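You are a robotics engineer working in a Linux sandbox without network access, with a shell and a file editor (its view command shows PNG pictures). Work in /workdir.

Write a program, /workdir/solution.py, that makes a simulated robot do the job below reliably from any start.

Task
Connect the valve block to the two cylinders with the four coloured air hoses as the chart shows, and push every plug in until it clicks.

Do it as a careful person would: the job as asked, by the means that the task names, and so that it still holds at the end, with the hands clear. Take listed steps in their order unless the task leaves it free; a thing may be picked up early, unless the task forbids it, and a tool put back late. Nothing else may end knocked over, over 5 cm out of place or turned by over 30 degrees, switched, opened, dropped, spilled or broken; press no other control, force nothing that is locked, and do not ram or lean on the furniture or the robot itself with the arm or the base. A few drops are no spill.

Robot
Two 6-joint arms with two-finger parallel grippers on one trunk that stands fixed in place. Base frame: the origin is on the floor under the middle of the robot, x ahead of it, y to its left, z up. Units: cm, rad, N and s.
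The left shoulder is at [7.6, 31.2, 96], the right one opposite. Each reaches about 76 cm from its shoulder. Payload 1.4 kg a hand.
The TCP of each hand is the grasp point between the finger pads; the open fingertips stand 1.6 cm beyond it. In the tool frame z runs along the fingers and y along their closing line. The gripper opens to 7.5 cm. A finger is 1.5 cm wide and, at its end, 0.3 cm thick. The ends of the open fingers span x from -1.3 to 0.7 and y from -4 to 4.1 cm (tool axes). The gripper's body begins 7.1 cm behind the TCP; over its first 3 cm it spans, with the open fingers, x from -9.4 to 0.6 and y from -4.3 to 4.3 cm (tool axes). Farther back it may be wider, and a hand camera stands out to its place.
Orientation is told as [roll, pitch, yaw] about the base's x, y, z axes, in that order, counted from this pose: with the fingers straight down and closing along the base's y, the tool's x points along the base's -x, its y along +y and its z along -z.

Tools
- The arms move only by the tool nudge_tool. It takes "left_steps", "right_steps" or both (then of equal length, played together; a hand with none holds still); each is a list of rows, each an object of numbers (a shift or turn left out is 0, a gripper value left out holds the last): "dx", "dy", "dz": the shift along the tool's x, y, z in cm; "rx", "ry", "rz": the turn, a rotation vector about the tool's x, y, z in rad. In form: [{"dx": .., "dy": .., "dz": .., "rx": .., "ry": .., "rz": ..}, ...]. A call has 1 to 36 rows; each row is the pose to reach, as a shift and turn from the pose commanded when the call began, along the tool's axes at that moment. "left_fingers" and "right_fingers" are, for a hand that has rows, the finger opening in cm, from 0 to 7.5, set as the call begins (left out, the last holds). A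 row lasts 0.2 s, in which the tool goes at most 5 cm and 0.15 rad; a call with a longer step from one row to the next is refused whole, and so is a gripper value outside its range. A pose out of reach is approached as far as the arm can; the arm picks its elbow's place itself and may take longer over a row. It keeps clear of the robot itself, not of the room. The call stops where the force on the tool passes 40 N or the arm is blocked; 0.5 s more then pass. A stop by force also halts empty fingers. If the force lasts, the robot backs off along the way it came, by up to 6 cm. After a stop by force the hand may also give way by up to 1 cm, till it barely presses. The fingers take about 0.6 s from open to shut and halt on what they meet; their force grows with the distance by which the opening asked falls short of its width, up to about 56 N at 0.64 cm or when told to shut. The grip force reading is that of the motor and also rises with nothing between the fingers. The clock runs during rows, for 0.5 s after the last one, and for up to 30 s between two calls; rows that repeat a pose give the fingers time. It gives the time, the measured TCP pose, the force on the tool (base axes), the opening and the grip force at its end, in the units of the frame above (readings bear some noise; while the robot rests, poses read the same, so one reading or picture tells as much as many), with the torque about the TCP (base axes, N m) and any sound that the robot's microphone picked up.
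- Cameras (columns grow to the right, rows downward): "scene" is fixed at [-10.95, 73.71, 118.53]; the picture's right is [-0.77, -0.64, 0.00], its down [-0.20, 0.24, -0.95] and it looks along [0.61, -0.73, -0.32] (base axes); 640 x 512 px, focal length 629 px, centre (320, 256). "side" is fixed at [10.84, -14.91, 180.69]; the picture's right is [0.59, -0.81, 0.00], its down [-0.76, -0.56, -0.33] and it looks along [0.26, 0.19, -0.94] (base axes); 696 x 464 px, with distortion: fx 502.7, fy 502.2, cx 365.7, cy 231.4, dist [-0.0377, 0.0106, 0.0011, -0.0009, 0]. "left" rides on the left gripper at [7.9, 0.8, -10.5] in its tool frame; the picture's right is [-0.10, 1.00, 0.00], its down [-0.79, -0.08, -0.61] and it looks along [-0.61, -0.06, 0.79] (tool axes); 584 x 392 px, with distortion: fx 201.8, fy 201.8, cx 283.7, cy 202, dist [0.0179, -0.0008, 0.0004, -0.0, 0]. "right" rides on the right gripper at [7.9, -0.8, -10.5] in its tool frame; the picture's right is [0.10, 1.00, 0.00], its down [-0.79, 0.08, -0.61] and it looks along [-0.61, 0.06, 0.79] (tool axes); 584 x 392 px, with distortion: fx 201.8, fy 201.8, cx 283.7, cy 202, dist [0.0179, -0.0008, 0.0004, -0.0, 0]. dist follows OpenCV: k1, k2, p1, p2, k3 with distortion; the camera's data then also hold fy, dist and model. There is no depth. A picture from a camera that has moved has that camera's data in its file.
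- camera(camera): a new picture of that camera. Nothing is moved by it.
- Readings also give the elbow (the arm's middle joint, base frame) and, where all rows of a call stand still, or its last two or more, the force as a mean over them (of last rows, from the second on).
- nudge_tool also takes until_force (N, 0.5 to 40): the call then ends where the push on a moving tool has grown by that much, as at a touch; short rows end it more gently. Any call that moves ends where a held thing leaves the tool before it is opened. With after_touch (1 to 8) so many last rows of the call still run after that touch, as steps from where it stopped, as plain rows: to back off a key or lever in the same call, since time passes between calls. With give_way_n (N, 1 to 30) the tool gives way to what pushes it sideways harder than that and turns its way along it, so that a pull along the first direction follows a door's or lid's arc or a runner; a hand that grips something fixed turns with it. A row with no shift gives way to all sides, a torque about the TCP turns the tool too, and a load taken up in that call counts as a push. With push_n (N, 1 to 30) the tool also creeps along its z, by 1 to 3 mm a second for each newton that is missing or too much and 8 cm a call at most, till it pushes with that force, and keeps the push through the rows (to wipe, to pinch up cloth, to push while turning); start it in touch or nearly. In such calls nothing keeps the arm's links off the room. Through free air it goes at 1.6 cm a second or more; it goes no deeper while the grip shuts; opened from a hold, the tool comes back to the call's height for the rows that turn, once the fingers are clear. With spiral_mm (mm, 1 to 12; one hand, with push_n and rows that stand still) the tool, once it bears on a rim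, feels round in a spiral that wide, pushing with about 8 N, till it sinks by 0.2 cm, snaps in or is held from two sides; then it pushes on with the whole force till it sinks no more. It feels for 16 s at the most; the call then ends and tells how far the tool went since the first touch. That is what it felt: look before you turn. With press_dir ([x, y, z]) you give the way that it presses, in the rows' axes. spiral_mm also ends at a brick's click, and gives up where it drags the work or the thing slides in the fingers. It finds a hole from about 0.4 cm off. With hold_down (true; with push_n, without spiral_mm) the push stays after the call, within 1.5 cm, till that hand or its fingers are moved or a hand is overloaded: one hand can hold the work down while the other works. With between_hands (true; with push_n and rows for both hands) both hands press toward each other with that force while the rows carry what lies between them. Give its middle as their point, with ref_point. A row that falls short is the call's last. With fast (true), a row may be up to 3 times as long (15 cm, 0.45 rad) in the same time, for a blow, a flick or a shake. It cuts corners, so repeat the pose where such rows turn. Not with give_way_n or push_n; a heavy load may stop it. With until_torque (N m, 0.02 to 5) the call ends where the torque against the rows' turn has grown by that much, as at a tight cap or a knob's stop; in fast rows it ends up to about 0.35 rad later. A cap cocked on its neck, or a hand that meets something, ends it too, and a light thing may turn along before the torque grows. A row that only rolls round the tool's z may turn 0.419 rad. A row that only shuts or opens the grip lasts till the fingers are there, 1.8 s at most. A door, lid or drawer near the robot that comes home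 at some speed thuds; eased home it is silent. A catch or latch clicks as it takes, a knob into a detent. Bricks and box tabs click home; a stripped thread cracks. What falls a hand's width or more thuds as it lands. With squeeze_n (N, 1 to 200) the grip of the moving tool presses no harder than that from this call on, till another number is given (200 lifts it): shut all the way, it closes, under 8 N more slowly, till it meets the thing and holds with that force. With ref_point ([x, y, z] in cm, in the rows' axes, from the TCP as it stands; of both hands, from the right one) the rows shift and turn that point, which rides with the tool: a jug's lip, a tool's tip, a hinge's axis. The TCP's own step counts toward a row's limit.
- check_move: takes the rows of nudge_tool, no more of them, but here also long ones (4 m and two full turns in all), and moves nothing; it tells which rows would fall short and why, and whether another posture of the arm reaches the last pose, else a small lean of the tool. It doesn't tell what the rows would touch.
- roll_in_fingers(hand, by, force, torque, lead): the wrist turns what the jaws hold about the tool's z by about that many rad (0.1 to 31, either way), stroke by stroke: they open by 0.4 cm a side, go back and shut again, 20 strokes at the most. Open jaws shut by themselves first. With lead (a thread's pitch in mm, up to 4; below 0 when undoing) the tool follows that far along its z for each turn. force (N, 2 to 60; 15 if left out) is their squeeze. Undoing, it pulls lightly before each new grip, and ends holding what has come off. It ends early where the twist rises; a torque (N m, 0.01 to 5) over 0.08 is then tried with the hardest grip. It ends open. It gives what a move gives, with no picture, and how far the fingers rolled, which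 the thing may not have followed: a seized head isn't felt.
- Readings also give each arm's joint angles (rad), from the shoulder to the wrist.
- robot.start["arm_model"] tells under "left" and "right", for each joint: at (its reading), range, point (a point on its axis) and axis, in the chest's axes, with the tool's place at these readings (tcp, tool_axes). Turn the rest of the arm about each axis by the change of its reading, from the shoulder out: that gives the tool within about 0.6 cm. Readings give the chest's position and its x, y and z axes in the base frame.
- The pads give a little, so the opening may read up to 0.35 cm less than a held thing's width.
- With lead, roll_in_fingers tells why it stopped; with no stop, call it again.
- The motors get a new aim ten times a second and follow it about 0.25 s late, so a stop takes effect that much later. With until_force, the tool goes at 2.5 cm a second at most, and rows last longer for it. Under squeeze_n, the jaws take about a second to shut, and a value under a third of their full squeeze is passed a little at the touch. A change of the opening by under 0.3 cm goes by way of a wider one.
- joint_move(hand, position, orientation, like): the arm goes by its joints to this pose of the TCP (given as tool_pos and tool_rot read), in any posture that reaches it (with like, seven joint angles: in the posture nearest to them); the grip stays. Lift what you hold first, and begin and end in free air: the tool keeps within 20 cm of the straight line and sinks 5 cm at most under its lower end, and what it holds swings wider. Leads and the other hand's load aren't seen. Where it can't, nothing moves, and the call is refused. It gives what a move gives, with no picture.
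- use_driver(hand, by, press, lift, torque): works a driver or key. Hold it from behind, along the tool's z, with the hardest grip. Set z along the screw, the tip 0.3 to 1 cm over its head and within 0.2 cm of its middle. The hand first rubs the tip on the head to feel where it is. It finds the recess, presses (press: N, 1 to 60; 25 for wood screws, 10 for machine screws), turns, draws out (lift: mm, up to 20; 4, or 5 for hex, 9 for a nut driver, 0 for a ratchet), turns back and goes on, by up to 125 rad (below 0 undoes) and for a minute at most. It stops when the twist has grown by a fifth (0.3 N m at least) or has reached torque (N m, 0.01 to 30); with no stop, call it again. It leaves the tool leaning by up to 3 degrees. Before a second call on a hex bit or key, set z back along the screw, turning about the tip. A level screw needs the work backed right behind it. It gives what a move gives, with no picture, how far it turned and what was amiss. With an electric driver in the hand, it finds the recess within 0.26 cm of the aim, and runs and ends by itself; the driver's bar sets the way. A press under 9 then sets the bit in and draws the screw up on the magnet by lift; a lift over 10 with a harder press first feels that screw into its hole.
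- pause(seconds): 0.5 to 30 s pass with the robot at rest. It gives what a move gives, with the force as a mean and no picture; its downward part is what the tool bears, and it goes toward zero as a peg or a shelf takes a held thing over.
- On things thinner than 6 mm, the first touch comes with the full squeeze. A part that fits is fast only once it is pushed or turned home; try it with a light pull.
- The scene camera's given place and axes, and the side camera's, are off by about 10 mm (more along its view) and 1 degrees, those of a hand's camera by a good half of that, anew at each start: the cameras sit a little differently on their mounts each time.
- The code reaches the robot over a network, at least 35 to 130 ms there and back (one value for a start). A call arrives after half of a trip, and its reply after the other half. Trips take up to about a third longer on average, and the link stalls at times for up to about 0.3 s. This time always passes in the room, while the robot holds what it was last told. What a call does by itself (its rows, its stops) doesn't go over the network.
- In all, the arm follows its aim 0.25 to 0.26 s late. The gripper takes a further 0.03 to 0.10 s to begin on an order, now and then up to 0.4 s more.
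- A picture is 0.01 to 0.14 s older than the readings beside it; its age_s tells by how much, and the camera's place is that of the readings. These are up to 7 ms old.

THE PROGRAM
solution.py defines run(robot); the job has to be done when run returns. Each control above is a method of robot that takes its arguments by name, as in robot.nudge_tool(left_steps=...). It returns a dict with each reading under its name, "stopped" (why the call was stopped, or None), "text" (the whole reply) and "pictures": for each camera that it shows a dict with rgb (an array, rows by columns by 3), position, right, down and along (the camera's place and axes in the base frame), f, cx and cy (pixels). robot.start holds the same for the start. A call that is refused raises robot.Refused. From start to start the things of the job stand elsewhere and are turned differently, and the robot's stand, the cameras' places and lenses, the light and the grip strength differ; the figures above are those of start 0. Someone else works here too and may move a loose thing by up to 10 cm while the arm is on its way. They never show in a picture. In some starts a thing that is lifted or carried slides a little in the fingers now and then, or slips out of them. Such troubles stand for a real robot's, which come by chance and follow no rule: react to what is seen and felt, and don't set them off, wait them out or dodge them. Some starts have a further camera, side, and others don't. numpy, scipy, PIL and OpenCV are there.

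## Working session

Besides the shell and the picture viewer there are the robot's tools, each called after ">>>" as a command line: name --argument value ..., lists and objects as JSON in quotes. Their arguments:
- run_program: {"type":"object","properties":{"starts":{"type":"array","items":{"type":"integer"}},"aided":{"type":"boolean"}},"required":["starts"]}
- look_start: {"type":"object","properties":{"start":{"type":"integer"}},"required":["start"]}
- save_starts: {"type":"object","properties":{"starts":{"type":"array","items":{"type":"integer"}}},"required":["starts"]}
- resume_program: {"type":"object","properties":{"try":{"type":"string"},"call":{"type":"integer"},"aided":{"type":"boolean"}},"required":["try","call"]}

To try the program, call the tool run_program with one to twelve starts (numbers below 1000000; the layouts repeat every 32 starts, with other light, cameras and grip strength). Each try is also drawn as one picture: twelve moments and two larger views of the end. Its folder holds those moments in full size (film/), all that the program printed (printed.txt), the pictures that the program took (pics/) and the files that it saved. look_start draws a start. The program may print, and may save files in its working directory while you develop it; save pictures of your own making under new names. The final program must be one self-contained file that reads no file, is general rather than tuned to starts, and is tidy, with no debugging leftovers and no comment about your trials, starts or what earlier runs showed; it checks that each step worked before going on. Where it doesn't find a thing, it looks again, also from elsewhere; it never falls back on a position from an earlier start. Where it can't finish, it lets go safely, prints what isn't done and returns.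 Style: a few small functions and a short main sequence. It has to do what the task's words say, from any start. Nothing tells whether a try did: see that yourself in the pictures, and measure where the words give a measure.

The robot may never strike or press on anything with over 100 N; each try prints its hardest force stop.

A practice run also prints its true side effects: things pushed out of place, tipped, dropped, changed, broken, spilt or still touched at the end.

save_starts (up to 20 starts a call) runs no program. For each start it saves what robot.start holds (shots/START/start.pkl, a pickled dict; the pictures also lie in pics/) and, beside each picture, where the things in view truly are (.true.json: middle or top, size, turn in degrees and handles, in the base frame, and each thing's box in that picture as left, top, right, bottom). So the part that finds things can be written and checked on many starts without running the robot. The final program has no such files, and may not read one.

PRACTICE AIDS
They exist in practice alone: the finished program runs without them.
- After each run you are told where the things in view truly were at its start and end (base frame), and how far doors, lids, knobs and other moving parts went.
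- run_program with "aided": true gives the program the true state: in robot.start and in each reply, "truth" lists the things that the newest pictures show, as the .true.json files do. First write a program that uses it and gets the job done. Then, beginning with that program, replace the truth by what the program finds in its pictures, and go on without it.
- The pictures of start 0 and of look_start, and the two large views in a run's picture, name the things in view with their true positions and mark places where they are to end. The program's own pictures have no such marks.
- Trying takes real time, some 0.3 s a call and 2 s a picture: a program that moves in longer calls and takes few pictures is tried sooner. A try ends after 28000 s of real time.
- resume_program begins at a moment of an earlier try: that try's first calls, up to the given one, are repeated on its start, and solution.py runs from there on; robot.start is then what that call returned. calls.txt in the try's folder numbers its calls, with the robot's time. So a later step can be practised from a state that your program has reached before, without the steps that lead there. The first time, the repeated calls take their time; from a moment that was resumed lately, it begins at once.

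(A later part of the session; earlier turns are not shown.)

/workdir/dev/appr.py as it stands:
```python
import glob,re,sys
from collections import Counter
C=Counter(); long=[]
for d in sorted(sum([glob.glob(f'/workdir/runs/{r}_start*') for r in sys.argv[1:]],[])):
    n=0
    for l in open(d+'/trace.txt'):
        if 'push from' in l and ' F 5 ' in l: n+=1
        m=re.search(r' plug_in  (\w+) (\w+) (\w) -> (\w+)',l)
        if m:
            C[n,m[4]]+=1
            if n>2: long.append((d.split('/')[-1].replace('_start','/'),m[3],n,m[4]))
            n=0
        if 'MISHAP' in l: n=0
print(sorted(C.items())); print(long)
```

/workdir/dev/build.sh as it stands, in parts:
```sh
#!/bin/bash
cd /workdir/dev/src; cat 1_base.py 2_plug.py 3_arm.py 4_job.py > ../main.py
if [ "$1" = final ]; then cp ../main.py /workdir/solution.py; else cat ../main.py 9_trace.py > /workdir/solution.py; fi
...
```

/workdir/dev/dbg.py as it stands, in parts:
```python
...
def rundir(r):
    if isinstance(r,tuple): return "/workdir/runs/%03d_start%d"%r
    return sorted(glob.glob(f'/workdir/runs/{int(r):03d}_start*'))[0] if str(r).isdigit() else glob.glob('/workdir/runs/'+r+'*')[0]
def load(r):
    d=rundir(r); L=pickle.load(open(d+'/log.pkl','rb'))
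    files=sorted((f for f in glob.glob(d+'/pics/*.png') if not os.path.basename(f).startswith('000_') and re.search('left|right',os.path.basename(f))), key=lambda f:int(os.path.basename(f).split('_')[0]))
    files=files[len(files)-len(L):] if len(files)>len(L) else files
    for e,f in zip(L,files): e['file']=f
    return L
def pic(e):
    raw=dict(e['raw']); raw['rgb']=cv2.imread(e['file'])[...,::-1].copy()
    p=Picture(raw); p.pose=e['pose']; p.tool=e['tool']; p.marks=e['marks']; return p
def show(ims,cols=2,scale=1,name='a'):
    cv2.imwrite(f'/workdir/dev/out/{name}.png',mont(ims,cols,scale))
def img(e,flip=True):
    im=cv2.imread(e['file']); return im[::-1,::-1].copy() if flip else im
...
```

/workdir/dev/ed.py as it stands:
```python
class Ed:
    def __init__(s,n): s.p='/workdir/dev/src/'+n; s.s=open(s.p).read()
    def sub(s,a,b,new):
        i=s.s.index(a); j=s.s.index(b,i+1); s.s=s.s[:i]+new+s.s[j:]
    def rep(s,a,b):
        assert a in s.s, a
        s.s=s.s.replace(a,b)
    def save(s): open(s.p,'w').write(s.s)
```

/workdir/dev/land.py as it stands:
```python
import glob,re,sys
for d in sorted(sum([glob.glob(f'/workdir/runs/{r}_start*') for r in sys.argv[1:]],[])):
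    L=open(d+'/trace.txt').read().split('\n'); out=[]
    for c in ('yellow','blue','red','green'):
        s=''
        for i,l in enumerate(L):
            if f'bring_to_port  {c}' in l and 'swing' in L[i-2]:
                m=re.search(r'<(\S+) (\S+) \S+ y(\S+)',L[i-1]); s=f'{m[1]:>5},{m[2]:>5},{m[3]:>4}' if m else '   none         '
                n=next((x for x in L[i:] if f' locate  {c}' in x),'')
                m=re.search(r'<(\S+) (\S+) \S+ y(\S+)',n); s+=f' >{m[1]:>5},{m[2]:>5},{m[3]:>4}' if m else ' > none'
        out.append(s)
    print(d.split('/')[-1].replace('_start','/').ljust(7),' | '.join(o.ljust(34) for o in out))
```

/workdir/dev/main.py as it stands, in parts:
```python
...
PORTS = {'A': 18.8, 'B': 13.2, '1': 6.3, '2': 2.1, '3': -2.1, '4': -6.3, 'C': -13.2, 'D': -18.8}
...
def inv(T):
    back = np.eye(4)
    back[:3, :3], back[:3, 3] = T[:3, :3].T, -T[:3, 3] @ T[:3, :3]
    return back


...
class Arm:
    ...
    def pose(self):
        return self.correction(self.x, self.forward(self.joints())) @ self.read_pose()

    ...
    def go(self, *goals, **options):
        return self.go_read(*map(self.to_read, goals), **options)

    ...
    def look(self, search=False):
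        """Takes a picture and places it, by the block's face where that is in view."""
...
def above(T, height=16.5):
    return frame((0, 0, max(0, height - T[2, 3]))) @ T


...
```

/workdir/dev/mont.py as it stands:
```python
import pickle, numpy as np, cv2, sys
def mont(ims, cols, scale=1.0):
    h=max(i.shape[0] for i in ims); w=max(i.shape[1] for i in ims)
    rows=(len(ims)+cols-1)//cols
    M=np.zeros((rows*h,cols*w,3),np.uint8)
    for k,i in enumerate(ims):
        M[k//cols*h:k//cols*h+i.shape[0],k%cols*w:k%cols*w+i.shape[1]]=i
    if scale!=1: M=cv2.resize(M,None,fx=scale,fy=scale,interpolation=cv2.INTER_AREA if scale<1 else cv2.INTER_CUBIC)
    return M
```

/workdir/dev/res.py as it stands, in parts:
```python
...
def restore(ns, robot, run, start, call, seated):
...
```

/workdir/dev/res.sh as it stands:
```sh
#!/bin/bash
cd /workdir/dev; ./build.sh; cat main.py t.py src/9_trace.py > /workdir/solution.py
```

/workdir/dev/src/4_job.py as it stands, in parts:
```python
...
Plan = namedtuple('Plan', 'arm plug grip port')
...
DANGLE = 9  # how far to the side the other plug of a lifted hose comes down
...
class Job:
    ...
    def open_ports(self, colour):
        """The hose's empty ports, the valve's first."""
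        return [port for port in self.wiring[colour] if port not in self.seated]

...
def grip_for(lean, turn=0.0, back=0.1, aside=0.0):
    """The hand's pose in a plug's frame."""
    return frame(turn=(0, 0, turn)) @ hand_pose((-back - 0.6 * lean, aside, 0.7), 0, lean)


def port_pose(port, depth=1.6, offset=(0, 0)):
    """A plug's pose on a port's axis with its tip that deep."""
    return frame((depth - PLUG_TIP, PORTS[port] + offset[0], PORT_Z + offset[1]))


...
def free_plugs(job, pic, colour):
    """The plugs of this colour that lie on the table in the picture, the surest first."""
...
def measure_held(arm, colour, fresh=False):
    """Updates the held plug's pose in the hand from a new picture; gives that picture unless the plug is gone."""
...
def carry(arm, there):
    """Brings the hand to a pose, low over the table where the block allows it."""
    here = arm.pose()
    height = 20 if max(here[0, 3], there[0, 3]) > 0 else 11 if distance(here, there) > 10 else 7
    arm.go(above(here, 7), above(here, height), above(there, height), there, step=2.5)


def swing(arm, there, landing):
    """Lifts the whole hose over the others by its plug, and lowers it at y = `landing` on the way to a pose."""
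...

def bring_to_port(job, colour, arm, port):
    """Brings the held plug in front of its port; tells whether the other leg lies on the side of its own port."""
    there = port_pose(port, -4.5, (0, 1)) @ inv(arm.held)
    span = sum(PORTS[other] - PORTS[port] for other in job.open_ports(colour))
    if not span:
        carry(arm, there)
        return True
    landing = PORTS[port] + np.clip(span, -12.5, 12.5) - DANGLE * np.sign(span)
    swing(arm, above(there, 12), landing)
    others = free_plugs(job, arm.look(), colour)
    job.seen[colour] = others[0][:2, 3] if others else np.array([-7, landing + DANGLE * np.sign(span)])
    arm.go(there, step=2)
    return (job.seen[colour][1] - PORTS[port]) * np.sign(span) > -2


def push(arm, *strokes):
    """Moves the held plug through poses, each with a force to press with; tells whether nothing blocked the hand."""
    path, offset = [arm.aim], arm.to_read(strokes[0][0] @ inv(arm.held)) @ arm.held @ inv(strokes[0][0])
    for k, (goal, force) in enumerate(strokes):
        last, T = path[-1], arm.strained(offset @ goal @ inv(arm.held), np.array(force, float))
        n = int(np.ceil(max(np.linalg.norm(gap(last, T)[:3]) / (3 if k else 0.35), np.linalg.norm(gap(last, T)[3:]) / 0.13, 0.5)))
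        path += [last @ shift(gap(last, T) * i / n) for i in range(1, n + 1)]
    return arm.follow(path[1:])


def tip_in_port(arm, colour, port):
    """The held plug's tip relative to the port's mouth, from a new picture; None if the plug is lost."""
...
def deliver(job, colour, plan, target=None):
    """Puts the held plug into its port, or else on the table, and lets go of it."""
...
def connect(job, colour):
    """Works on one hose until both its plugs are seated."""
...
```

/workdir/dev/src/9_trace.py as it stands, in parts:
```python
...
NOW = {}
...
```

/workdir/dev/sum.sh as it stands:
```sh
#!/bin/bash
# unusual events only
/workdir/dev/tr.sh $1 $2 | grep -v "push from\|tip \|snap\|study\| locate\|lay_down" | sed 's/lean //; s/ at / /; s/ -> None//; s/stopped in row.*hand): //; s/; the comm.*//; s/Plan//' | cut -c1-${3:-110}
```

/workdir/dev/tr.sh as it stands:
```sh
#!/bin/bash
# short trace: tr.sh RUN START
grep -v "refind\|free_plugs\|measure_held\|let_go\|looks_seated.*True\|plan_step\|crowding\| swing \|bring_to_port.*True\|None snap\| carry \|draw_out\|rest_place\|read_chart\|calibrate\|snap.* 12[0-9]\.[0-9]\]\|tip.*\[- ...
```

>>> run_program --starts '[8,15,1,4,10,11,13,17,19,20,21,22]' --aided true

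```text
start 8: the program ran to its end; ended at 529 s after 322 calls; force stops 0; side effects: none; picture: runs/031_start8/film.png
truly, at the start (base frame, cm): red air hose middle [46.8, -42.3, 74.4]; red plug middle [58.7, -39.2, 74.9], turned 0.0 degrees; red plug middle [58.7, -45.4, 74.9], turned 0.0 degrees; yellow air hose middle [37.7, 21.8, 74.4]; yellow plug middle [48.9, 26.9, 74.9], turned 32.0 degrees; yellow plug middle [49.9, 20.9, 74.9], turned 13.0 degrees; blue air hose middle [44.0, -26.0, 74.4]; blue plug middle [56.2, -24.3, 74.9], turned 0.0 degrees; blue plug middle [55.3, -30.4, 74.9], turned -7.0 degrees; green air hose middle [56.6, 28.4, 74.4]; green plug middle [67.4, 29.6, 74.9], turned 26.0 degrees; green plug middle [68.5, 23.5, 74.9], turned -29.0 degrees
truly, at the end (base frame, cm): red air hose middle [35.2, 7.7, 76.7]; red plug middle [46.9, 11.2, 78.5], turned -89.0 degrees; red plug middle [46.9, 4.3, 78.5], turned 66.0 degrees; yellow air hose middle [36.3, -10.3, 76.4]; yellow plug middle [46.9, 0.1, 78.5], turned -67.0 degrees; yellow plug middle [46.9, -20.8, 78.5], turned 77.0 degrees; blue air hose middle [36.3, 6.1, 76.7]; blue plug middle [46.9, 16.8, 78.5], turned -49.0 degrees; blue plug middle [46.9, -4.1, 78.5], turned 62.0 degrees; green air hose middle [36.1, -8.3, 76.8]; green plug middle [46.9, -8.3, 78.5], turned -26.0 degrees; green plug middle [46.9, -15.2, 78.5], turned 85.0 degrees
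All eight plugs clicked home.
real 824 cpu 49

start 15: the program ran to its end; ended at 518 s after 316 calls; force stops 0; side effects: none; picture: runs/031_start15/film.png
truly, at the start (base frame, cm): red air hose middle [58.9, -39.3, 74.4]; red plug middle [70.0, -34.3, 74.9], turned 10.0 degrees; red plug middle [71.1, -40.4, 74.9], turned 10.0 degrees; yellow air hose middle [38.4, 26.3, 74.4]; yellow plug middle [50.7, 27.0, 74.9], turned 12.0 degrees; yellow plug middle [49.5, 21.0, 74.9], turned -8.0 degrees; blue air hose middle [34.0, -27.7, 74.4]; blue plug middle [46.2, -26.3, 74.9], turned -9.0 degrees; blue plug middle [45.3, -32.4, 74.9], turned -6.0 degrees; green air hose middle [50.7, 32.4, 74.4]; green plug middle [61.6, 28.0, 74.9], turned -29.0 degrees; green plug middle [58.6, 22.6, 74.9], turned -55.0 degrees
truly, at the end (base frame, cm): red air hose middle [35.2, 7.7, 76.7]; red plug middle [46.9, 11.2, 78.5], turned 28.0 degrees; red plug middle [46.9, 4.3, 78.5], turned 76.0 degrees; yellow air hose middle [36.2, -10.2, 76.4]; yellow plug middle [46.9, 0.1, 78.5], turned -51.0 degrees; yellow plug middle [46.7, -20.8, 78.5], turned 86.0 degrees; blue air hose middle [36.2, 6.4, 76.7]; blue plug middle [46.9, 16.8, 78.5], turned -2.0 degrees; blue plug middle [46.9, -4.1, 78.5], turned 38.0 degrees; green air hose middle [35.4, -10.2, 76.5]; green plug middle [46.9, -8.3, 78.5], turned -18.0 degrees; green plug middle [46.9, -15.2, 78.5], turned 43.0 degrees
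All eight plugs clicked home.
real 752 cpu 46

start 1: the program ran to its end; ended at 441 s after 274 calls; force stops 0; side effects: none; picture: runs/031_start1/film.png
truly, at the start (base frame, cm): red air hose middle [43.2, -38.6, 74.4]; red plug middle [55.3, -40.3, 74.9], turned -22.0 degrees; red plug middle [53.0, -46.0, 74.9], turned -22.0 degrees; yellow air hose middle [36.2, 22.4, 74.4]; yellow plug middle [45.4, 30.6, 74.9], turned 27.0 degrees; yellow plug middle [48.2, 25.0, 74.9], turned 30.0 degrees; blue air hose middle [34.2, -27.9, 74.4]; blue plug middle [44.6, -21.3, 74.9], turned 17.0 degrees; blue plug middle [46.4, -27.2, 74.9], turned 20.0 degrees; green air hose middle [49.0, 42.6, 74.4]; green plug middle [61.1, 40.4, 74.9], turned -25.0 degrees; green plug middle [58.4, 34.8, 74.9], turned -24.0 degrees
truly, at the end (base frame, cm): red air hose middle [35.2, 7.7, 76.7]; red plug middle [46.9, 11.2, 78.5], turned -87.0 degrees; red plug middle [46.9, 4.3, 78.5], turned 56.0 degrees; yellow air hose middle [36.3, -10.3, 76.3]; yellow plug middle [46.9, 0.1, 78.5], turned 27.0 degrees; yellow plug middle [46.9, -20.8, 78.5], turned 74.0 degrees; blue air hose middle [36.2, 6.3, 76.7]; blue plug middle [46.9, 16.8, 78.5], turned -82.0 degrees; blue plug middle [46.9, -4.1, 78.5], turned 20.0 degrees; green air hose middle [35.2, -11.7, 76.5]; green plug middle [46.9, -8.3, 78.5], turned -45.0 degrees; green plug middle [46.9, -15.2, 78.5], turned 39.0 degrees
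All eight plugs clicked home.
real 653 cpu 40

start 4: the program ran to its end; ended at 434 s after 274 calls; force stops 0; side effects: none; picture: runs/031_start4/film.png
truly, at the start (base frame, cm): red air hose middle [56.4, -38.9, 74.4]; red plug middle [64.4, -29.6, 74.9], turned 35.0 degrees; red plug middle [67.9, -34.7, 74.9], turned 35.0 degrees; yellow air hose middle [47.1, 27.3, 74.4]; yellow plug middle [58.1, 32.5, 74.9], turned 11.0 degrees; yellow plug middle [59.3, 26.4, 74.9], turned 11.0 degrees; blue air hose middle [35.9, -26.2, 74.4]; blue plug middle [46.9, -20.6, 74.9], turned 11.0 degrees; blue plug middle [48.2, -26.7, 74.9], turned 15.0 degrees; green air hose middle [34.3, 39.4, 74.4]; green plug middle [45.9, 43.2, 74.9], turned 3.0 degrees; green plug middle [46.3, 37.0, 74.9], turned 5.0 degrees
truly, at the end (base frame, cm): red air hose middle [35.2, 12.7, 76.7]; red plug middle [46.9, 16.2, 78.5], turned 109.0 degrees; red plug middle [46.9, 9.3, 78.5], turned 104.0 degrees; yellow air hose middle [36.3, -5.3, 76.4]; yellow plug middle [46.9, 5.1, 78.5], turned 10.0 degrees; yellow plug middle [46.9, -15.8, 78.5], turned -78.0 degrees; blue air hose middle [36.2, 11.3, 76.7]; blue plug middle [46.9, 21.8, 78.5], turned -46.0 degrees; blue plug middle [46.9, 0.9, 78.5], turned -4.0 degrees; green air hose middle [35.2, -6.7, 76.5]; green plug middle [46.9, -3.3, 78.5], turned -4.0 degrees; green plug middle [46.9, -10.2, 78.5], turned 78.0 degrees
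All eight plugs clicked home.
real 666 cpu 39

start 10: the program ran to its end; ended at 449 s after 274 calls; force stops 0; side effects: none; picture: runs/031_start10/film.png
truly, at the start (base frame, cm): red air hose middle [42.2, -37.1, 74.4]; red plug middle [54.2, -39.8, 74.9], turned -27.0 degrees; red plug middle [51.3, -45.3, 74.9], turned -27.0 degrees; yellow air hose middle [31.7, 22.8, 74.4]; yellow plug middle [43.2, 27.1, 74.9], turned 8.0 degrees; yellow plug middle [43.9, 20.9, 74.9], turned 7.0 degrees; blue air hose middle [42.3, -27.4, 74.4]; blue plug middle [54.5, -27.7, 74.9], turned -17.0 degrees; blue plug middle [52.9, -33.7, 74.9], turned -14.0 degrees; green air hose middle [38.5, 42.1, 74.4]; green plug middle [50.2, 38.5, 74.9], turned -32.0 degrees; green plug middle [47.0, 33.2, 74.9], turned -30.0 degrees
truly, at the end (base frame, cm): red air hose middle [35.2, 7.8, 76.7]; red plug middle [46.9, 11.2, 78.5], turned -147.0 degrees; red plug middle [46.9, 4.3, 78.5], turned 15.0 degrees; yellow air hose middle [36.3, -10.4, 76.3]; yellow plug middle [46.9, 0.1, 78.5], turned -14.0 degrees; yellow plug middle [46.9, -20.8, 78.5], turned 51.0 degrees; blue air hose middle [36.2, 6.4, 76.7]; blue plug middle [46.9, 16.8, 78.5], turned -32.0 degrees; blue plug middle [46.9, -4.1, 78.5], turned -26.0 degrees; green air hose middle [35.2, -11.7, 76.5]; green plug middle [46.9, -8.3, 78.5], turned -6.0 degrees; green plug middle [46.9, -15.2, 78.5], turned -37.0 degrees
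All eight plugs clicked home.
real 677 cpu 39

start 11: the program ran to its end; ended at 466 s after 287 calls; force stops 0; side effects: none; picture: runs/031_start11/film.png
truly, at the start (base frame, cm): red air hose middle [52.4, -30.6, 74.4]; red plug middle [63.1, -24.4, 74.9], turned 16.0 degrees; red plug middle [64.7, -30.4, 74.9], turned 16.0 degrees; yellow air hose middle [33.9, 33.0, 74.4]; yellow plug middle [44.5, 39.1, 74.9], turned 16.0 degrees; yellow plug middle [46.1, 33.2, 74.9], turned 18.0 degrees; blue air hose middle [41.4, -17.0, 74.4]; blue plug middle [53.6, -16.3, 74.9], turned -12.0 degrees; blue plug middle [52.4, -22.3, 74.9], turned -9.0 degrees; green air hose middle [57.8, 44.4, 74.4]; green plug middle [70.0, 42.4, 74.9], turned -24.0 degrees; green plug middle [67.5, 36.7, 74.9], turned -23.0 degrees
truly, at the end (base frame, cm): red air hose middle [35.2, 17.7, 76.7]; red plug middle [46.9, 21.2, 78.5], turned -176.0 degrees; red plug middle [46.9, 14.3, 78.5], turned 34.0 degrees; yellow air hose middle [36.3, -0.3, 76.3]; yellow plug middle [46.9, 10.1, 78.5], turned 11.0 degrees; yellow plug middle [46.9, -10.8, 78.5], turned 48.0 degrees; blue air hose middle [36.2, 16.4, 76.7]; blue plug middle [46.9, 26.8, 78.5], turned -65.0 degrees; blue plug middle [46.9, 5.9, 78.5], turned 61.0 degrees; green air hose middle [35.2, -1.8, 76.5]; green plug middle [46.9, 1.7, 78.5], turned -95.0 degrees; green plug middle [46.9, -5.2, 78.5], turned 100.0 degrees
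All eight plugs clicked home.
real 674 cpu 41

start 13: the program ran to its end; ended at 462 s after 298 calls; force stops 0; side effects: none; picture: runs/031_start13/film.png
truly, at the start (base frame, cm): red air hose middle [52.7, -45.9, 74.4]; red plug middle [63.9, -41.0, 74.9], turned 10.0 degrees; red plug middle [64.9, -47.1, 74.9], turned 10.0 degrees; yellow air hose middle [44.3, 23.5, 74.4]; yellow plug middle [56.2, 26.4, 74.9], turned -1.0 degrees; yellow plug middle [56.2, 20.2, 74.9], turned 2.0 degrees; blue air hose middle [43.9, -31.8, 74.4]; blue plug middle [54.6, -25.8, 74.9], turned 14.0 degrees; blue plug middle [56.2, -31.8, 74.9], turned 17.0 degrees; green air hose middle [39.6, 41.6, 74.4]; green plug middle [51.8, 43.0, 74.9], turned -9.0 degrees; green plug middle [51.0, 36.9, 74.9], turned -7.0 degrees
truly, at the end (base frame, cm): red air hose middle [35.2, 7.7, 76.8]; red plug middle [46.9, 11.2, 78.5], turned -126.0 degrees; red plug middle [46.9, 4.3, 78.5], turned 119.0 degrees; yellow air hose middle [36.3, -10.3, 76.4]; yellow plug middle [46.9, 0.1, 78.5], turned -54.0 degrees; yellow plug middle [46.9, -20.8, 78.5], turned 69.0 degrees; blue air hose middle [36.2, 6.4, 76.8]; blue plug middle [46.9, 16.8, 78.5], turned 83.0 degrees; blue plug middle [46.9, -4.1, 78.5], turned 75.0 degrees; green air hose middle [35.2, -11.7, 76.5]; green plug middle [46.9, -8.3, 78.5], turned -1.0 degrees; green plug middle [46.9, -15.2, 78.5], turned 17.0 degrees
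All eight plugs clicked home.
real 706 cpu 41

start 17: the program ran to its end; ended at 807 s after 459 calls; force stops 0; side effects: none; picture: runs/031_start17/film.png
truly, at the start (base frame, cm): red air hose middle [42.5, -46.4, 74.4]; red plug middle [54.5, -46.2, 74.9], turned -21.0 degrees; red plug middle [53.6, -51.9, 74.9], turned -14.0 degrees; yellow air hose middle [40.0, 18.0, 74.4]; yellow plug middle [51.0, 23.5, 74.9], turned 12.0 degrees; yellow plug middle [52.3, 17.4, 74.9], turned 14.0 degrees; blue air hose middle [40.2, -33.3, 74.6]; blue plug middle [51.5, -32.1, 75.1], turned -166.0 degrees; blue plug middle [51.1, -37.2, 74.9], turned 179.0 degrees; green air hose middle [44.5, 37.9, 74.4]; green plug middle [56.8, 39.2, 74.9], turned -9.0 degrees; green plug middle [55.8, 33.0, 74.9], turned -7.0 degrees
truly, at the end (base frame, cm): red air hose middle [35.2, 2.3, 79.3]; red plug middle [46.9, 6.2, 78.5], turned -115.0 degrees; red plug middle [46.8, -0.7, 78.5], turned -15.0 degrees; yellow air hose middle [37.9, -11.3, 77.3]; yellow plug middle [46.7, -4.8, 78.5], turned -86.0 degrees; yellow plug middle [46.8, -25.7, 78.5], turned -89.0 degrees; blue air hose middle [38.3, 0.5, 77.4]; blue plug middle [46.8, 11.7, 78.5], turned 94.0 degrees; blue plug middle [46.8, -9.0, 78.5], turned -104.0 degrees; green air hose middle [35.3, -17.1, 76.7]; green plug middle [46.9, -13.3, 78.5], turned -65.0 degrees; green plug middle [46.9, -20.2, 78.5], turned -61.0 degrees
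All eight plugs clicked home.
real 1296 cpu 66

start 19: the program ran to its end; ended at 436 s after 274 calls; force stops 0; side effects: none; picture: runs/031_start19/film.png
truly, at the start (base frame, cm): red air hose middle [46.4, -35.3, 74.4]; red plug middle [58.4, -37.9, 74.9], turned -26.0 degrees; red plug middle [55.6, -43.4, 74.9], turned -26.0 degrees; yellow air hose middle [39.6, 34.2, 74.4]; yellow plug middle [50.9, 29.5, 74.9], turned -37.0 degrees; yellow plug middle [47.1, 24.6, 74.9], turned -35.0 degrees; blue air hose middle [49.4, -20.0, 74.4]; blue plug middle [61.7, -22.1, 74.9], turned -17.0 degrees; blue plug middle [58.8, -27.6, 74.9], turned -25.0 degrees; green air hose middle [39.6, 47.9, 74.4]; green plug middle [51.7, 46.2, 74.9], turned -23.0 degrees; green plug middle [49.3, 40.5, 74.9], turned -22.0 degrees
truly, at the end (base frame, cm): red air hose middle [40.2, 12.7, 76.7]; red plug middle [51.9, 16.2, 78.5], turned -98.0 degrees; red plug middle [51.9, 9.3, 78.5], turned -46.0 degrees; yellow air hose middle [41.3, -5.4, 76.4]; yellow plug middle [51.9, 5.1, 78.5], turned -68.0 degrees; yellow plug middle [51.9, -15.8, 78.5], turned -80.0 degrees; blue air hose middle [41.3, 11.1, 76.7]; blue plug middle [51.9, 21.8, 78.5], turned -66.0 degrees; blue plug middle [51.9, 0.9, 78.5], turned -77.0 degrees; green air hose middle [40.2, -6.8, 76.5]; green plug middle [51.9, -3.3, 78.5], turned -65.0 degrees; green plug middle [51.9, -10.2, 78.5], turned 98.0 degrees
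All eight plugs clicked home.
real 653 cpu 41

start 20: the program ran to its end; ended at 450 s after 274 calls; force stops 0; side effects: none; picture: runs/031_start20/film.png
truly, at the start (base frame, cm): red air hose middle [44.3, -37.5, 74.4]; red plug middle [56.0, -33.8, 74.9], turned 4.0 degrees; red plug middle [56.3, -40.0, 74.9], turned 4.0 degrees; yellow air hose middle [36.7, 18.8, 74.4]; yellow plug middle [48.0, 23.7, 74.9], turned 10.0 degrees; yellow plug middle [48.9, 17.5, 74.9], turned 10.0 degrees; blue air hose middle [35.9, -20.1, 74.4]; blue plug middle [47.0, -14.9, 74.9], turned 12.0 degrees; blue plug middle [48.1, -21.0, 74.9], turned 7.0 degrees; green air hose middle [55.0, 32.8, 74.4]; green plug middle [64.7, 40.3, 74.9], turned 23.0 degrees; green plug middle [67.2, 34.6, 74.9], turned 24.0 degrees
truly, at the end (base frame, cm): red air hose middle [40.2, 12.7, 76.6]; red plug middle [51.9, 16.2, 78.5], turned 25.0 degrees; red plug middle [51.9, 9.3, 78.5], turned -12.0 degrees; yellow air hose middle [41.3, -5.3, 76.4]; yellow plug middle [51.9, 5.1, 78.5], turned -75.0 degrees; yellow plug middle [51.9, -15.8, 78.5], turned -36.0 degrees; blue air hose middle [41.3, 11.3, 76.7]; blue plug middle [51.9, 21.8, 78.5], turned 48.0 degrees; blue plug middle [51.9, 0.9, 78.5], turned 69.0 degrees; green air hose middle [40.2, -6.7, 76.5]; green plug middle [51.9, -3.3, 78.5], turned 50.0 degrees; green plug middle [51.9, -10.2, 78.5], turned 29.0 degrees
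All eight plugs clicked home.
real 679 cpu 42

start 21: the program ran to its end; ended at 505 s after 310 calls; force stops 0; side effects: none; picture: runs/031_start21/film.png
truly, at the start (base frame, cm): red air hose middle [50.4, -44.8, 74.4]; red plug middle [62.6, -46.4, 74.9], turned -22.0 degrees; red plug middle [60.2, -52.2, 74.9], turned -22.0 degrees; yellow air hose middle [45.1, 22.0, 74.6]; yellow plug middle [57.2, 23.8, 74.9], turned 175.0 degrees; yellow plug middle [56.7, 17.9, 74.9], turned 52.0 degrees; blue air hose middle [32.1, -22.3, 74.4]; blue plug middle [44.1, -25.2, 74.9], turned -29.0 degrees; blue plug middle [41.1, -30.7, 74.9], turned -26.0 degrees; green air hose middle [53.7, 24.2, 74.4]; green plug middle [63.5, 31.3, 74.9], turned 5.0 degrees; green plug middle [66.0, 25.6, 74.9], turned 15.0 degrees
truly, at the end (base frame, cm): red air hose middle [35.2, 2.7, 76.8]; red plug middle [46.9, 6.2, 78.5], turned 104.0 degrees; red plug middle [46.9, -0.7, 78.5], turned 125.0 degrees; yellow air hose middle [36.3, -15.3, 76.4]; yellow plug middle [46.9, -4.9, 78.5], turned -65.0 degrees; yellow plug middle [46.9, -25.8, 78.5], turned 37.0 degrees; blue air hose middle [36.2, 1.3, 76.7]; blue plug middle [46.9, 11.8, 78.5], turned -82.0 degrees; blue plug middle [46.9, -9.1, 78.5], turned -37.0 degrees; green air hose middle [35.2, -16.7, 76.4]; green plug middle [46.9, -13.3, 78.5], turned -8.0 degrees; green plug middle [46.9, -20.2, 78.5], turned 17.0 degrees
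All eight plugs clicked home.
real 772 cpu 44

start 22: the program ran to its end; ended at 443 s after 285 calls; force stops 0; side effects: none; picture: runs/031_start22/film.png
truly, at the start (base frame, cm): red air hose middle [54.1, -28.9, 74.4]; red plug middle [66.0, -26.0, 74.9], turned 0.0 degrees; red plug middle [66.0, -32.2, 74.9], turned -1.0 degrees; yellow air hose middle [44.1, 33.0, 74.4]; yellow plug middle [56.2, 31.2, 74.9], turned -23.0 degrees; yellow plug middle [53.7, 25.5, 74.9], turned -21.0 degrees; blue air hose middle [47.9, -28.4, 74.6]; blue plug middle [55.9, -19.4, 74.9], turned -39.0 degrees; blue plug middle [58.5, -22.8, 74.9], turned -118.0 degrees; green air hose middle [57.6, 40.4, 74.4]; green plug middle [69.8, 39.1, 74.9], turned -21.0 degrees; green plug middle [67.6, 33.3, 74.9], turned -20.0 degrees
truly, at the end (base frame, cm): red air hose middle [35.2, 12.8, 76.7]; red plug middle [46.9, 16.2, 78.5], turned -59.0 degrees; red plug middle [46.9, 9.3, 78.5], turned -21.0 degrees; yellow air hose middle [36.3, -5.3, 76.4]; yellow plug middle [46.9, 5.1, 78.5], turned -71.0 degrees; yellow plug middle [46.9, -15.8, 78.5], turned 73.0 degrees; blue air hose middle [36.2, 11.3, 76.7]; blue plug middle [46.9, 21.8, 78.5], turned 76.0 degrees; blue plug middle [46.9, 0.9, 78.5], turned -67.0 degrees; green air hose middle [35.2, -6.8, 76.5]; green plug middle [46.9, -3.3, 78.5], turned 20.0 degrees; green plug middle [46.9, -10.2, 78.5], turned -138.0 degrees
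All eight plugs clicked home.
real 680 cpu 41
```

```bash
cd /workdir; cp dev/main.py dev/keep/v4.py; dev/sum.sh 31 17 125 | grep -v "plug_in.*True"; python3 dev/land.py 031; python3 dev/appr.py 031
```

```text
 49    64  take  yellow (L <2.4 30.5 0.87 y12 p-0> 0.65 -0.5,0.0 2) -> True 
 81   120  take  yellow (R <-6.8 -9.5 0.92 y-33 p1> 0.65 -0.5,0.0 D) -> True 
107   156  take  blue (R <2.5 -30.0 0.88 y-28 p-0> 0.65 -0.5,0.0 3) -> True 
132   206  take  blue (R <-3.1 -2.9 0.90 y24 p0> 0.30 -5.7,0.0 None) -> True 
143   232  take  blue (R <-2.4 -0.9 0.90 y18 p0> 0.30 -8.2,0.0 None) -> True 
153   257  take  blue (R <-2.1 -0.3 0.90 y18 p0> 0.30 -9.9,0.0 None) -> True 
163   281  take  blue (R <-2.9 -2.3 0.90 y6 p0> 0.30 -11.4,0.0 None) -> True 
180   314  take  blue (L <-6.4 6.7 1.29 y59 p-16> 0.75 -0.5,0.0 A) -> True 
206   352  take  red (R <5.2 -44.7 0.87 y-14 p-0> 0.65 -0.5,0.0 1) -> True 
240   419  take  red (L <-3.1 7.0 0.90 y-12 p0> 0.45 -5.4,0.0 None) -> True 
251   442  take  red (L <-2.0 10.1 0.90 y6 p0> 0.45 -4.5,0.0 None) -> True 
268   464  take  red (L <-2.8 9.5 0.94 y-2 p-3> 0.75 -0.8,0.0 B) -> True 
296   508  take  green (L <8.2 46.0 0.92 y-10 p2> 0.65 -0.5,0.0 4) -> True 
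328   567  take  green (R <-5.9 -17.1 0.92 y-29 p2> 0.75 -0.8,0.0 C) -> True 
345   598  looks_seated pic96/11 yellow D -> False 
348   606  looks_seated pic97/12 yellow D -> False 
350   608  looks_seated pic98/12 yellow D -> False 
350   608 inspect  
356   623  take  yellow (R <-3.5 -10.8 0.90 y-36 p0> 0.11 -3.5,0.0 None) -> True 
367   652  take  yellow (R <-6.0 -12.8 0.90 y-48 p0> 0.30 -3.5,0.0 None) -> True 
385   683  take  yellow (R <-6.5 -12.5 0.89 y-35 p0> 0.75 -0.8,0.0 D) -> False 
391   696  take  yellow (R <-6.0 -12.8 0.90 y-48 p0> 0.30 -4.4,0.0 None) -> True 
408   723  take  yellow (R <-7.0 -12.8 0.92 y-36 p2> 0.65 -0.8,0.0 D) -> True 
414   733    !! ['plug_in'] the held thing L the tool
414   733 MISHAP in plug_in
429   755  take  yellow (R <-6.0 -15.6 1.07 y-42 p-8> 0.15 0.0,-0.0 None) -> False 
441   770  take  yellow (R <-7.0 -16.1 1.00 y-46 p-6> 0.75 -0.5,0.0 D) -> True 
458   802 inspect  
031/1    -7.3,-10.0, -25 > -6.5, -9.4, -33 |  -7.7, 10.2,  26 > -6.8,  9.5,  34 |  -7.6, 14.8,  24 > -4.7, 14.5,  18 |  -7.0,-15.3, -22 > -4.8,-14.8, -19
031/10   -7.5,-10.0, -23 > -6.6, -9.4, -33 |  -7.8, 10.8,  28 > -7.3,  9.9,  35 |  -8.4, 15.8,  30 > -4.7, 14.6,  17 |  -6.7,-14.0, -15 > -4.2,-14.1, -15
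031/11   -6.7,-10.0, -22 > -6.0, -9.1, -29 |  -7.9, 10.4,  26 > -7.2,  9.6,  35 |  -7.6, 14.5,  23 > -4.5, 14.4,  17 |  -7.8,-13.9, -16 > -4.5,-14.4, -16
031/13   -9.2, -9.9, -29 > -7.5,-10.2, -39 |  -8.1, 11.6,  31 > -7.7, 10.2,  37 |  -7.0, 15.6,  26 > -3.4, 12.4,   6 |  -9.3,-15.9, -30 > -4.5,-14.4, -17
031/15   -8.4,-10.5, -27 > -7.4,-10.0, -39 |  -7.8, 10.7,  28 > -7.3,  9.8,  35 |  -7.8, 16.1,  30 > -4.3, 14.1,  15 |  -7.3,-12.6,  -5 > -4.0,-14.3, -15
031/17   -7.3,-10.3, -25 > -6.8, -9.5, -33 | -13.2, -2.0,  18 > -3.5, -2.3,  32 |    none          > -3.2,  7.3, -11 |  -8.7,-16.2, -21 > -5.9,-17.1, -29
031/19   -7.2, -9.8, -23 > -6.3, -9.1, -31 |  -7.6,  9.1,  22 > -6.1,  8.7,  30 |  -6.9, 14.5,  22 > -3.9, 13.1,  12 |  -6.3,-13.7, -13 > -4.0,-13.4, -12
031/20   -6.5, -9.0, -20 > -5.7, -8.4, -27 |  -8.7, 11.0,  29 > -8.0, 10.1,  40 |  -6.6, 14.6,  19 > -4.2, 13.8,  14 |  -6.1,-13.9, -15 > -3.8,-13.4, -13
031/21   -7.2, -9.1, -21 > -6.1, -8.8, -29 |  -6.8,  9.4,  21 > -5.8,  8.5,  28 |  -7.9, 15.5,  28 > -4.3, 14.1,  15 |  -6.0,-13.4, -11 > -3.9,-13.4, -13
031/22   -9.2,-10.2, -29 > -7.5,-10.3, -37 |  -9.2, 11.1,  33 > -8.1, 10.3,  42 |  -6.4, 14.0,  18 > -4.0, 13.8,  13 |  -7.7,-13.4, -12 > -3.6,-13.3, -11
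031/4    -9.0,-10.1, -27 > -7.5, -9.9, -35 |  -7.0,  9.4,  22 > -6.2,  8.8,  30 |    none          > -3.8, 13.6,  13 |  -6.8,-14.7, -19 > -4.2,-13.9, -16
031/8    -7.1, -9.7, -23 > -6.3, -9.0, -31 |  -7.3,  9.2,  22 > -6.1,  8.7,  29 |  -7.1, 14.6,  22 > -4.3, 13.7,  15 |  -7.2,-12.7,  -6 > -4.8,-14.9, -14
[((0, 'False'), 2), ((1, 'True'), 94), ((2, 'True'), 2), ((3, 'True'), 1)]
[('031/13', '1', 3, 'True')]
```

View /workdir/runs/031_start17/film.png

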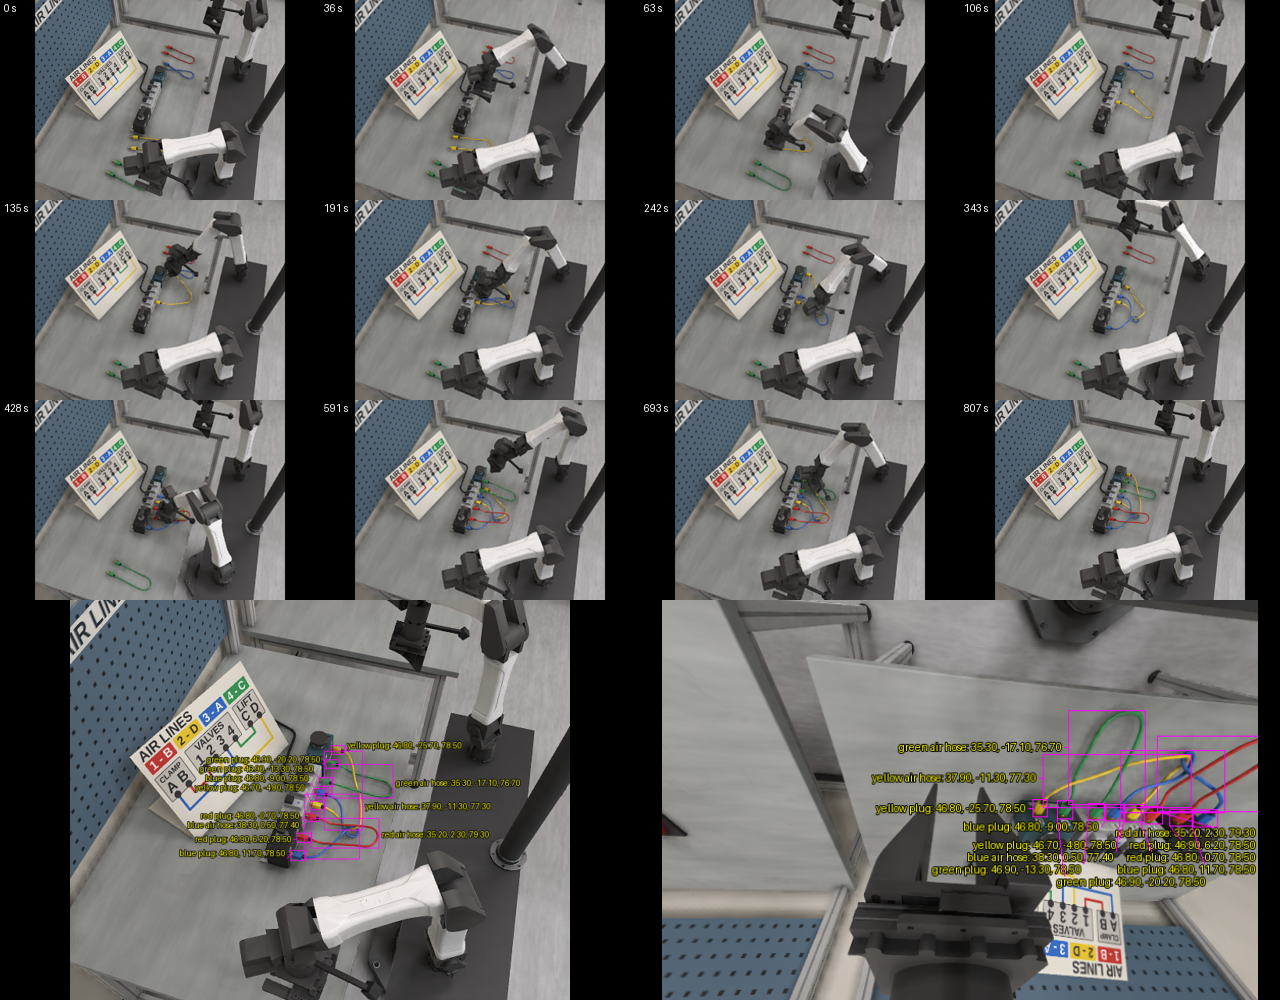

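```bash
cd /workdir; dev/sum.sh 31 21 125 | grep -v "plug_in.*True" | head -4;  dev/sum.sh 31 22 125 | grep -v "plug_in.*True" | head -5; grep -h "locate  blue" runs/031_start17/trace.txt runs/031_start22/trace.txt runs/030_start14/trace.txt | cut -c1-120; grep -h "locate  yellow" runs/031_start21/trace.txt | cut -c1-120; cd dev; cat > q.py <<'E'
from dbg import *
ims=[]
for r,col in (((31,17),'blue'),((30,14),'blue'),((31,22),'blue'),((31,21),'yellow')):
    L=load(r); T=open(rundir(r)+'/trace.txt').read()
    k=int(re.search(r' locate  '+col+r' -> \[pic(\d+)',T)[1]); k2=next(i for i in range(k,len(L)) if L[i]['stack'][-1]=='bring_to_port')
    ims+=[img(L[k])[120:],img(L[k2])[120:]]
show(ims,2,1.1)
E
python3 q.py
```

```text
 48    64  take  yellow (L <8.0 25.0 0.91 y-6 p-1> 0.28 -0.3,0.1 None) -> True 
 62    96  take  yellow (L <-2.8 30.6 0.90 y-30 p0> 0.30 -4.1,0.0 None) -> True 
 82   129  take  yellow (L <-5.3 36.8 0.89 y-4 p-0> 0.65 -0.5,0.0 2) -> True 
114   186  take  yellow (R <-6.1 -8.8 0.87 y-29 p0> 0.65 -0.5,0.0 D) -> True 
 49    62  take  yellow (L <7.7 28.5 0.87 y-24 p-0> 0.65 -0.5,0.0 2) -> True 
 81   119  take  yellow (R <-7.5 -10.3 0.90 y-37 p-1> 0.65 -0.5,0.0 D) -> True 
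107   154  take  blue (R <10.0 -26.3 0.88 y44 p0> 0.65 -0.5,0.0 3) -> True 
139   210  take  blue (L <-8.1 10.3 1.00 y42 p6> 0.65 -0.5,0.0 A) -> True 
166   250  take  red (R <17.1 -35.0 0.90 y-0 p0> 0.65 -0.5,0.0 1) -> True 
 97   146  locate  blue -> [pic34/12 [<2.5 -30.0 0.88 y-28 p-0> <2.9 -25.3 0.98 y14 p5>]] 
128   197  locate  blue -> [pic43/11 [<-3.5 -2.3 1.46 y32 p3>]] 
139   222  locate  blue -> [pic44/17 [<-3.0 0.0 2.23 y21 p-8>]] 
149   247  locate  blue -> [pic45/14 [<-2.4 0.3 1.75 y20 p-6>]] 
159   271  locate  blue -> [pic46/12 [<-3.6 0.2 2.25 y21 p-5>]] 
169   299  locate  blue -> [pic47/15 [<-6.4 6.7 1.29 y59 p-16>]] 
 97   144  locate  blue -> [pic34/9 [<7.3 -22.8 0.89 y34 p-1> <10.0 -26.3 0.88 y44 p0>]] 
129   199  locate  blue -> [pic43/12 [<-8.1 10.3 1.00 y42 p6>]] 
 97   154  locate  blue -> [pic34/7 [<4.4 -26.5 0.89 y11 p-0> <5.7 -32.5 0.89 y12 p1>]] 
136   215  locate  blue -> [pic47/16 [<-3.3 -3.0 1.39 y-23 p-17>]] 
146   237  locate  blue -> [pic48/11 [<-14.2 14.4 0.89 y56 p1>]] 
 39    55  locate  yellow -> [pic17/6 [<8.0 25.0 0.91 y-6 p-1> <8.5 30.9 0.96 y-4 p-4>]] 
 58    86  locate  yellow -> [pic21/17 [<-2.9 30.7 1.43 y-28 p7> <-0.1 31.8 0.94 y-44 p-1>]] 
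 72   119  locate  yellow -> [pic22/17 [<-6.4 30.4 0.88 y-5 p0> <-5.3 36.8 0.89 y-4 p-0>]] 
104   175  locate  yellow -> [pic31/18 [<-6.1 -8.8 0.87 y-29 p0>]] 
```

View /workdir/dev/out/a.png

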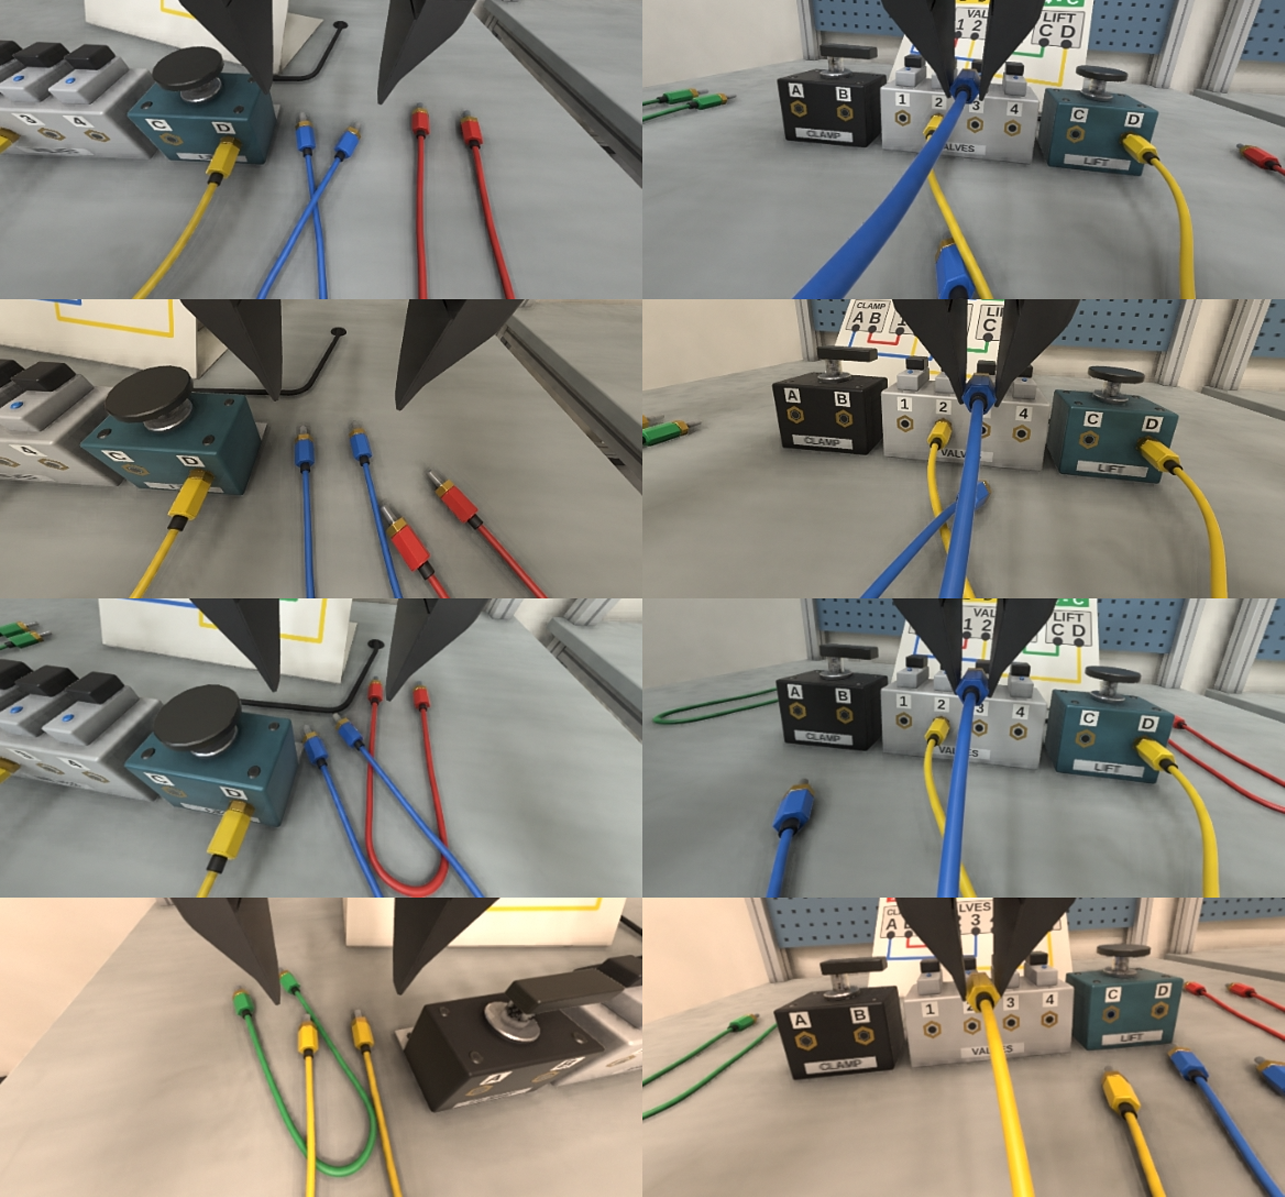

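```bash
cd /workdir/dev; python3 - <<'E'
from ed import Ed
e=Ed('4_job.py')
e.sub("def bring_to_port","def push",'''def bring_to_port(job, colour, arm, port):
    """Brings the held plug in front of its port; tells whether the other plug lies on the side of its own port.

    The hose is lowered anew where that plug has come down under the valves' plugs or too far out.
    """
    there = port_pose(port, -4.5, (0, 1)) @ inv(arm.held)
    span = sum(PORTS[other] - PORTS[port] for other in job.open_ports(colour))
    if not span:
        carry(arm, there)
        return True
    side, wanted = np.sign(span), min(abs(span), 12.5)
    landing = wanted - DANGLE
    for _ in range(3):
        swing(arm, above(there, 12), PORTS[port] + side * landing)
        others = free_plugs(job, arm.look(), colour)
        arm.go(there, step=2)
        others = free_plugs(job, arm.look(), colour) or others
        job.seen[colour] = others[0][:2, 3] if others else np.array([-7, PORTS[port]])
        spread = side * (job.seen[colour][1] - PORTS[port])
        if 0.56 * wanted < spread < 1.45 * wanted:
            break
        landing += 0.7 * (wanted - spread)
    return spread > -2


''')
e.save()
E
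cat > t.py <<'E'
import sys; sys.path.insert(0, '/workdir/dev'); import res
def run(robot):
    job = res.restore(globals(), robot, 31, 17, 107, '2D')
    arm = job.arms[1]; NOW['colour'] = 'blue'
    measure_held(arm, 'blue', True)
    plug = arm.pose() @ arm.held
    deliver(job, 'blue', Plan(arm, plug, grip_for(0.65), '3'))
    connect(job, 'blue'); print(job.seated)
E
./res.sh; grep -n "" ../runs/031_start17/calls.txt | sed -n 104,110p | cut -c1-120
```

```text
104:104 153.4 s nudge_tool
105:105 155.0 s nudge_tool
106:106 155.8 s nudge_tool
107:107 155.9 s camera
108:108 158.4 s nudge_tool
109:109 162.6 s nudge_tool
110:110 165.7 s nudge_tool
```

>>> resume_program --try "031_start17" --call 107 --aided true

```text
start 17: the program ran to its end; ended at 310 s after 73 calls; force stops 0; side effects: none; picture: runs/032_start17/film.png
truly, at the start (base frame, cm): red air hose middle [42.5, -46.4, 74.4]; red plug middle [54.5, -46.2, 74.9], turned -21.0 degrees; red plug middle [53.6, -51.9, 74.9], turned -14.0 degrees; yellow air hose middle [40.0, 18.0, 74.4]; yellow plug middle [51.0, 23.5, 74.9], turned 12.0 degrees; yellow plug middle [52.3, 17.4, 74.9], turned 14.0 degrees; blue air hose middle [40.2, -33.3, 74.6]; blue plug middle [51.5, -32.1, 75.1], turned -166.0 degrees; blue plug middle [51.1, -37.2, 74.9], turned 179.0 degrees; green air hose middle [44.5, 37.9, 74.4]; green plug middle [56.8, 39.2, 74.9], turned -9.0 degrees; green plug middle [55.8, 33.0, 74.9], turned -7.0 degrees
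truly, at the end (base frame, cm): red air hose middle [42.4, -46.4, 74.4]; red plug middle [54.4, -46.2, 74.9], turned -21.0 degrees; red plug middle [53.6, -51.9, 74.9], turned -16.0 degrees; yellow air hose middle [37.4, -11.8, 77.9]; yellow plug middle [46.9, -4.9, 78.5], turned -36.0 degrees; yellow plug middle [46.8, -25.7, 78.5], turned 86.0 degrees; blue air hose middle [38.2, 0.0, 77.9]; blue plug middle [46.9, 11.7, 78.5], turned 82.0 degrees; blue plug middle [46.9, -9.0, 78.5], turned 166.0 degrees; green air hose middle [44.5, 37.9, 74.4]; green plug middle [56.8, 39.2, 74.9], turned -9.0 degrees; green plug middle [55.8, 33.0, 74.9], turned -7.0 degrees; air line chart middle [77.6, -9.4, 87.3], turned -107.0 degrees
['2', 'D', '3', 'A']
real 206 cpu 25
```

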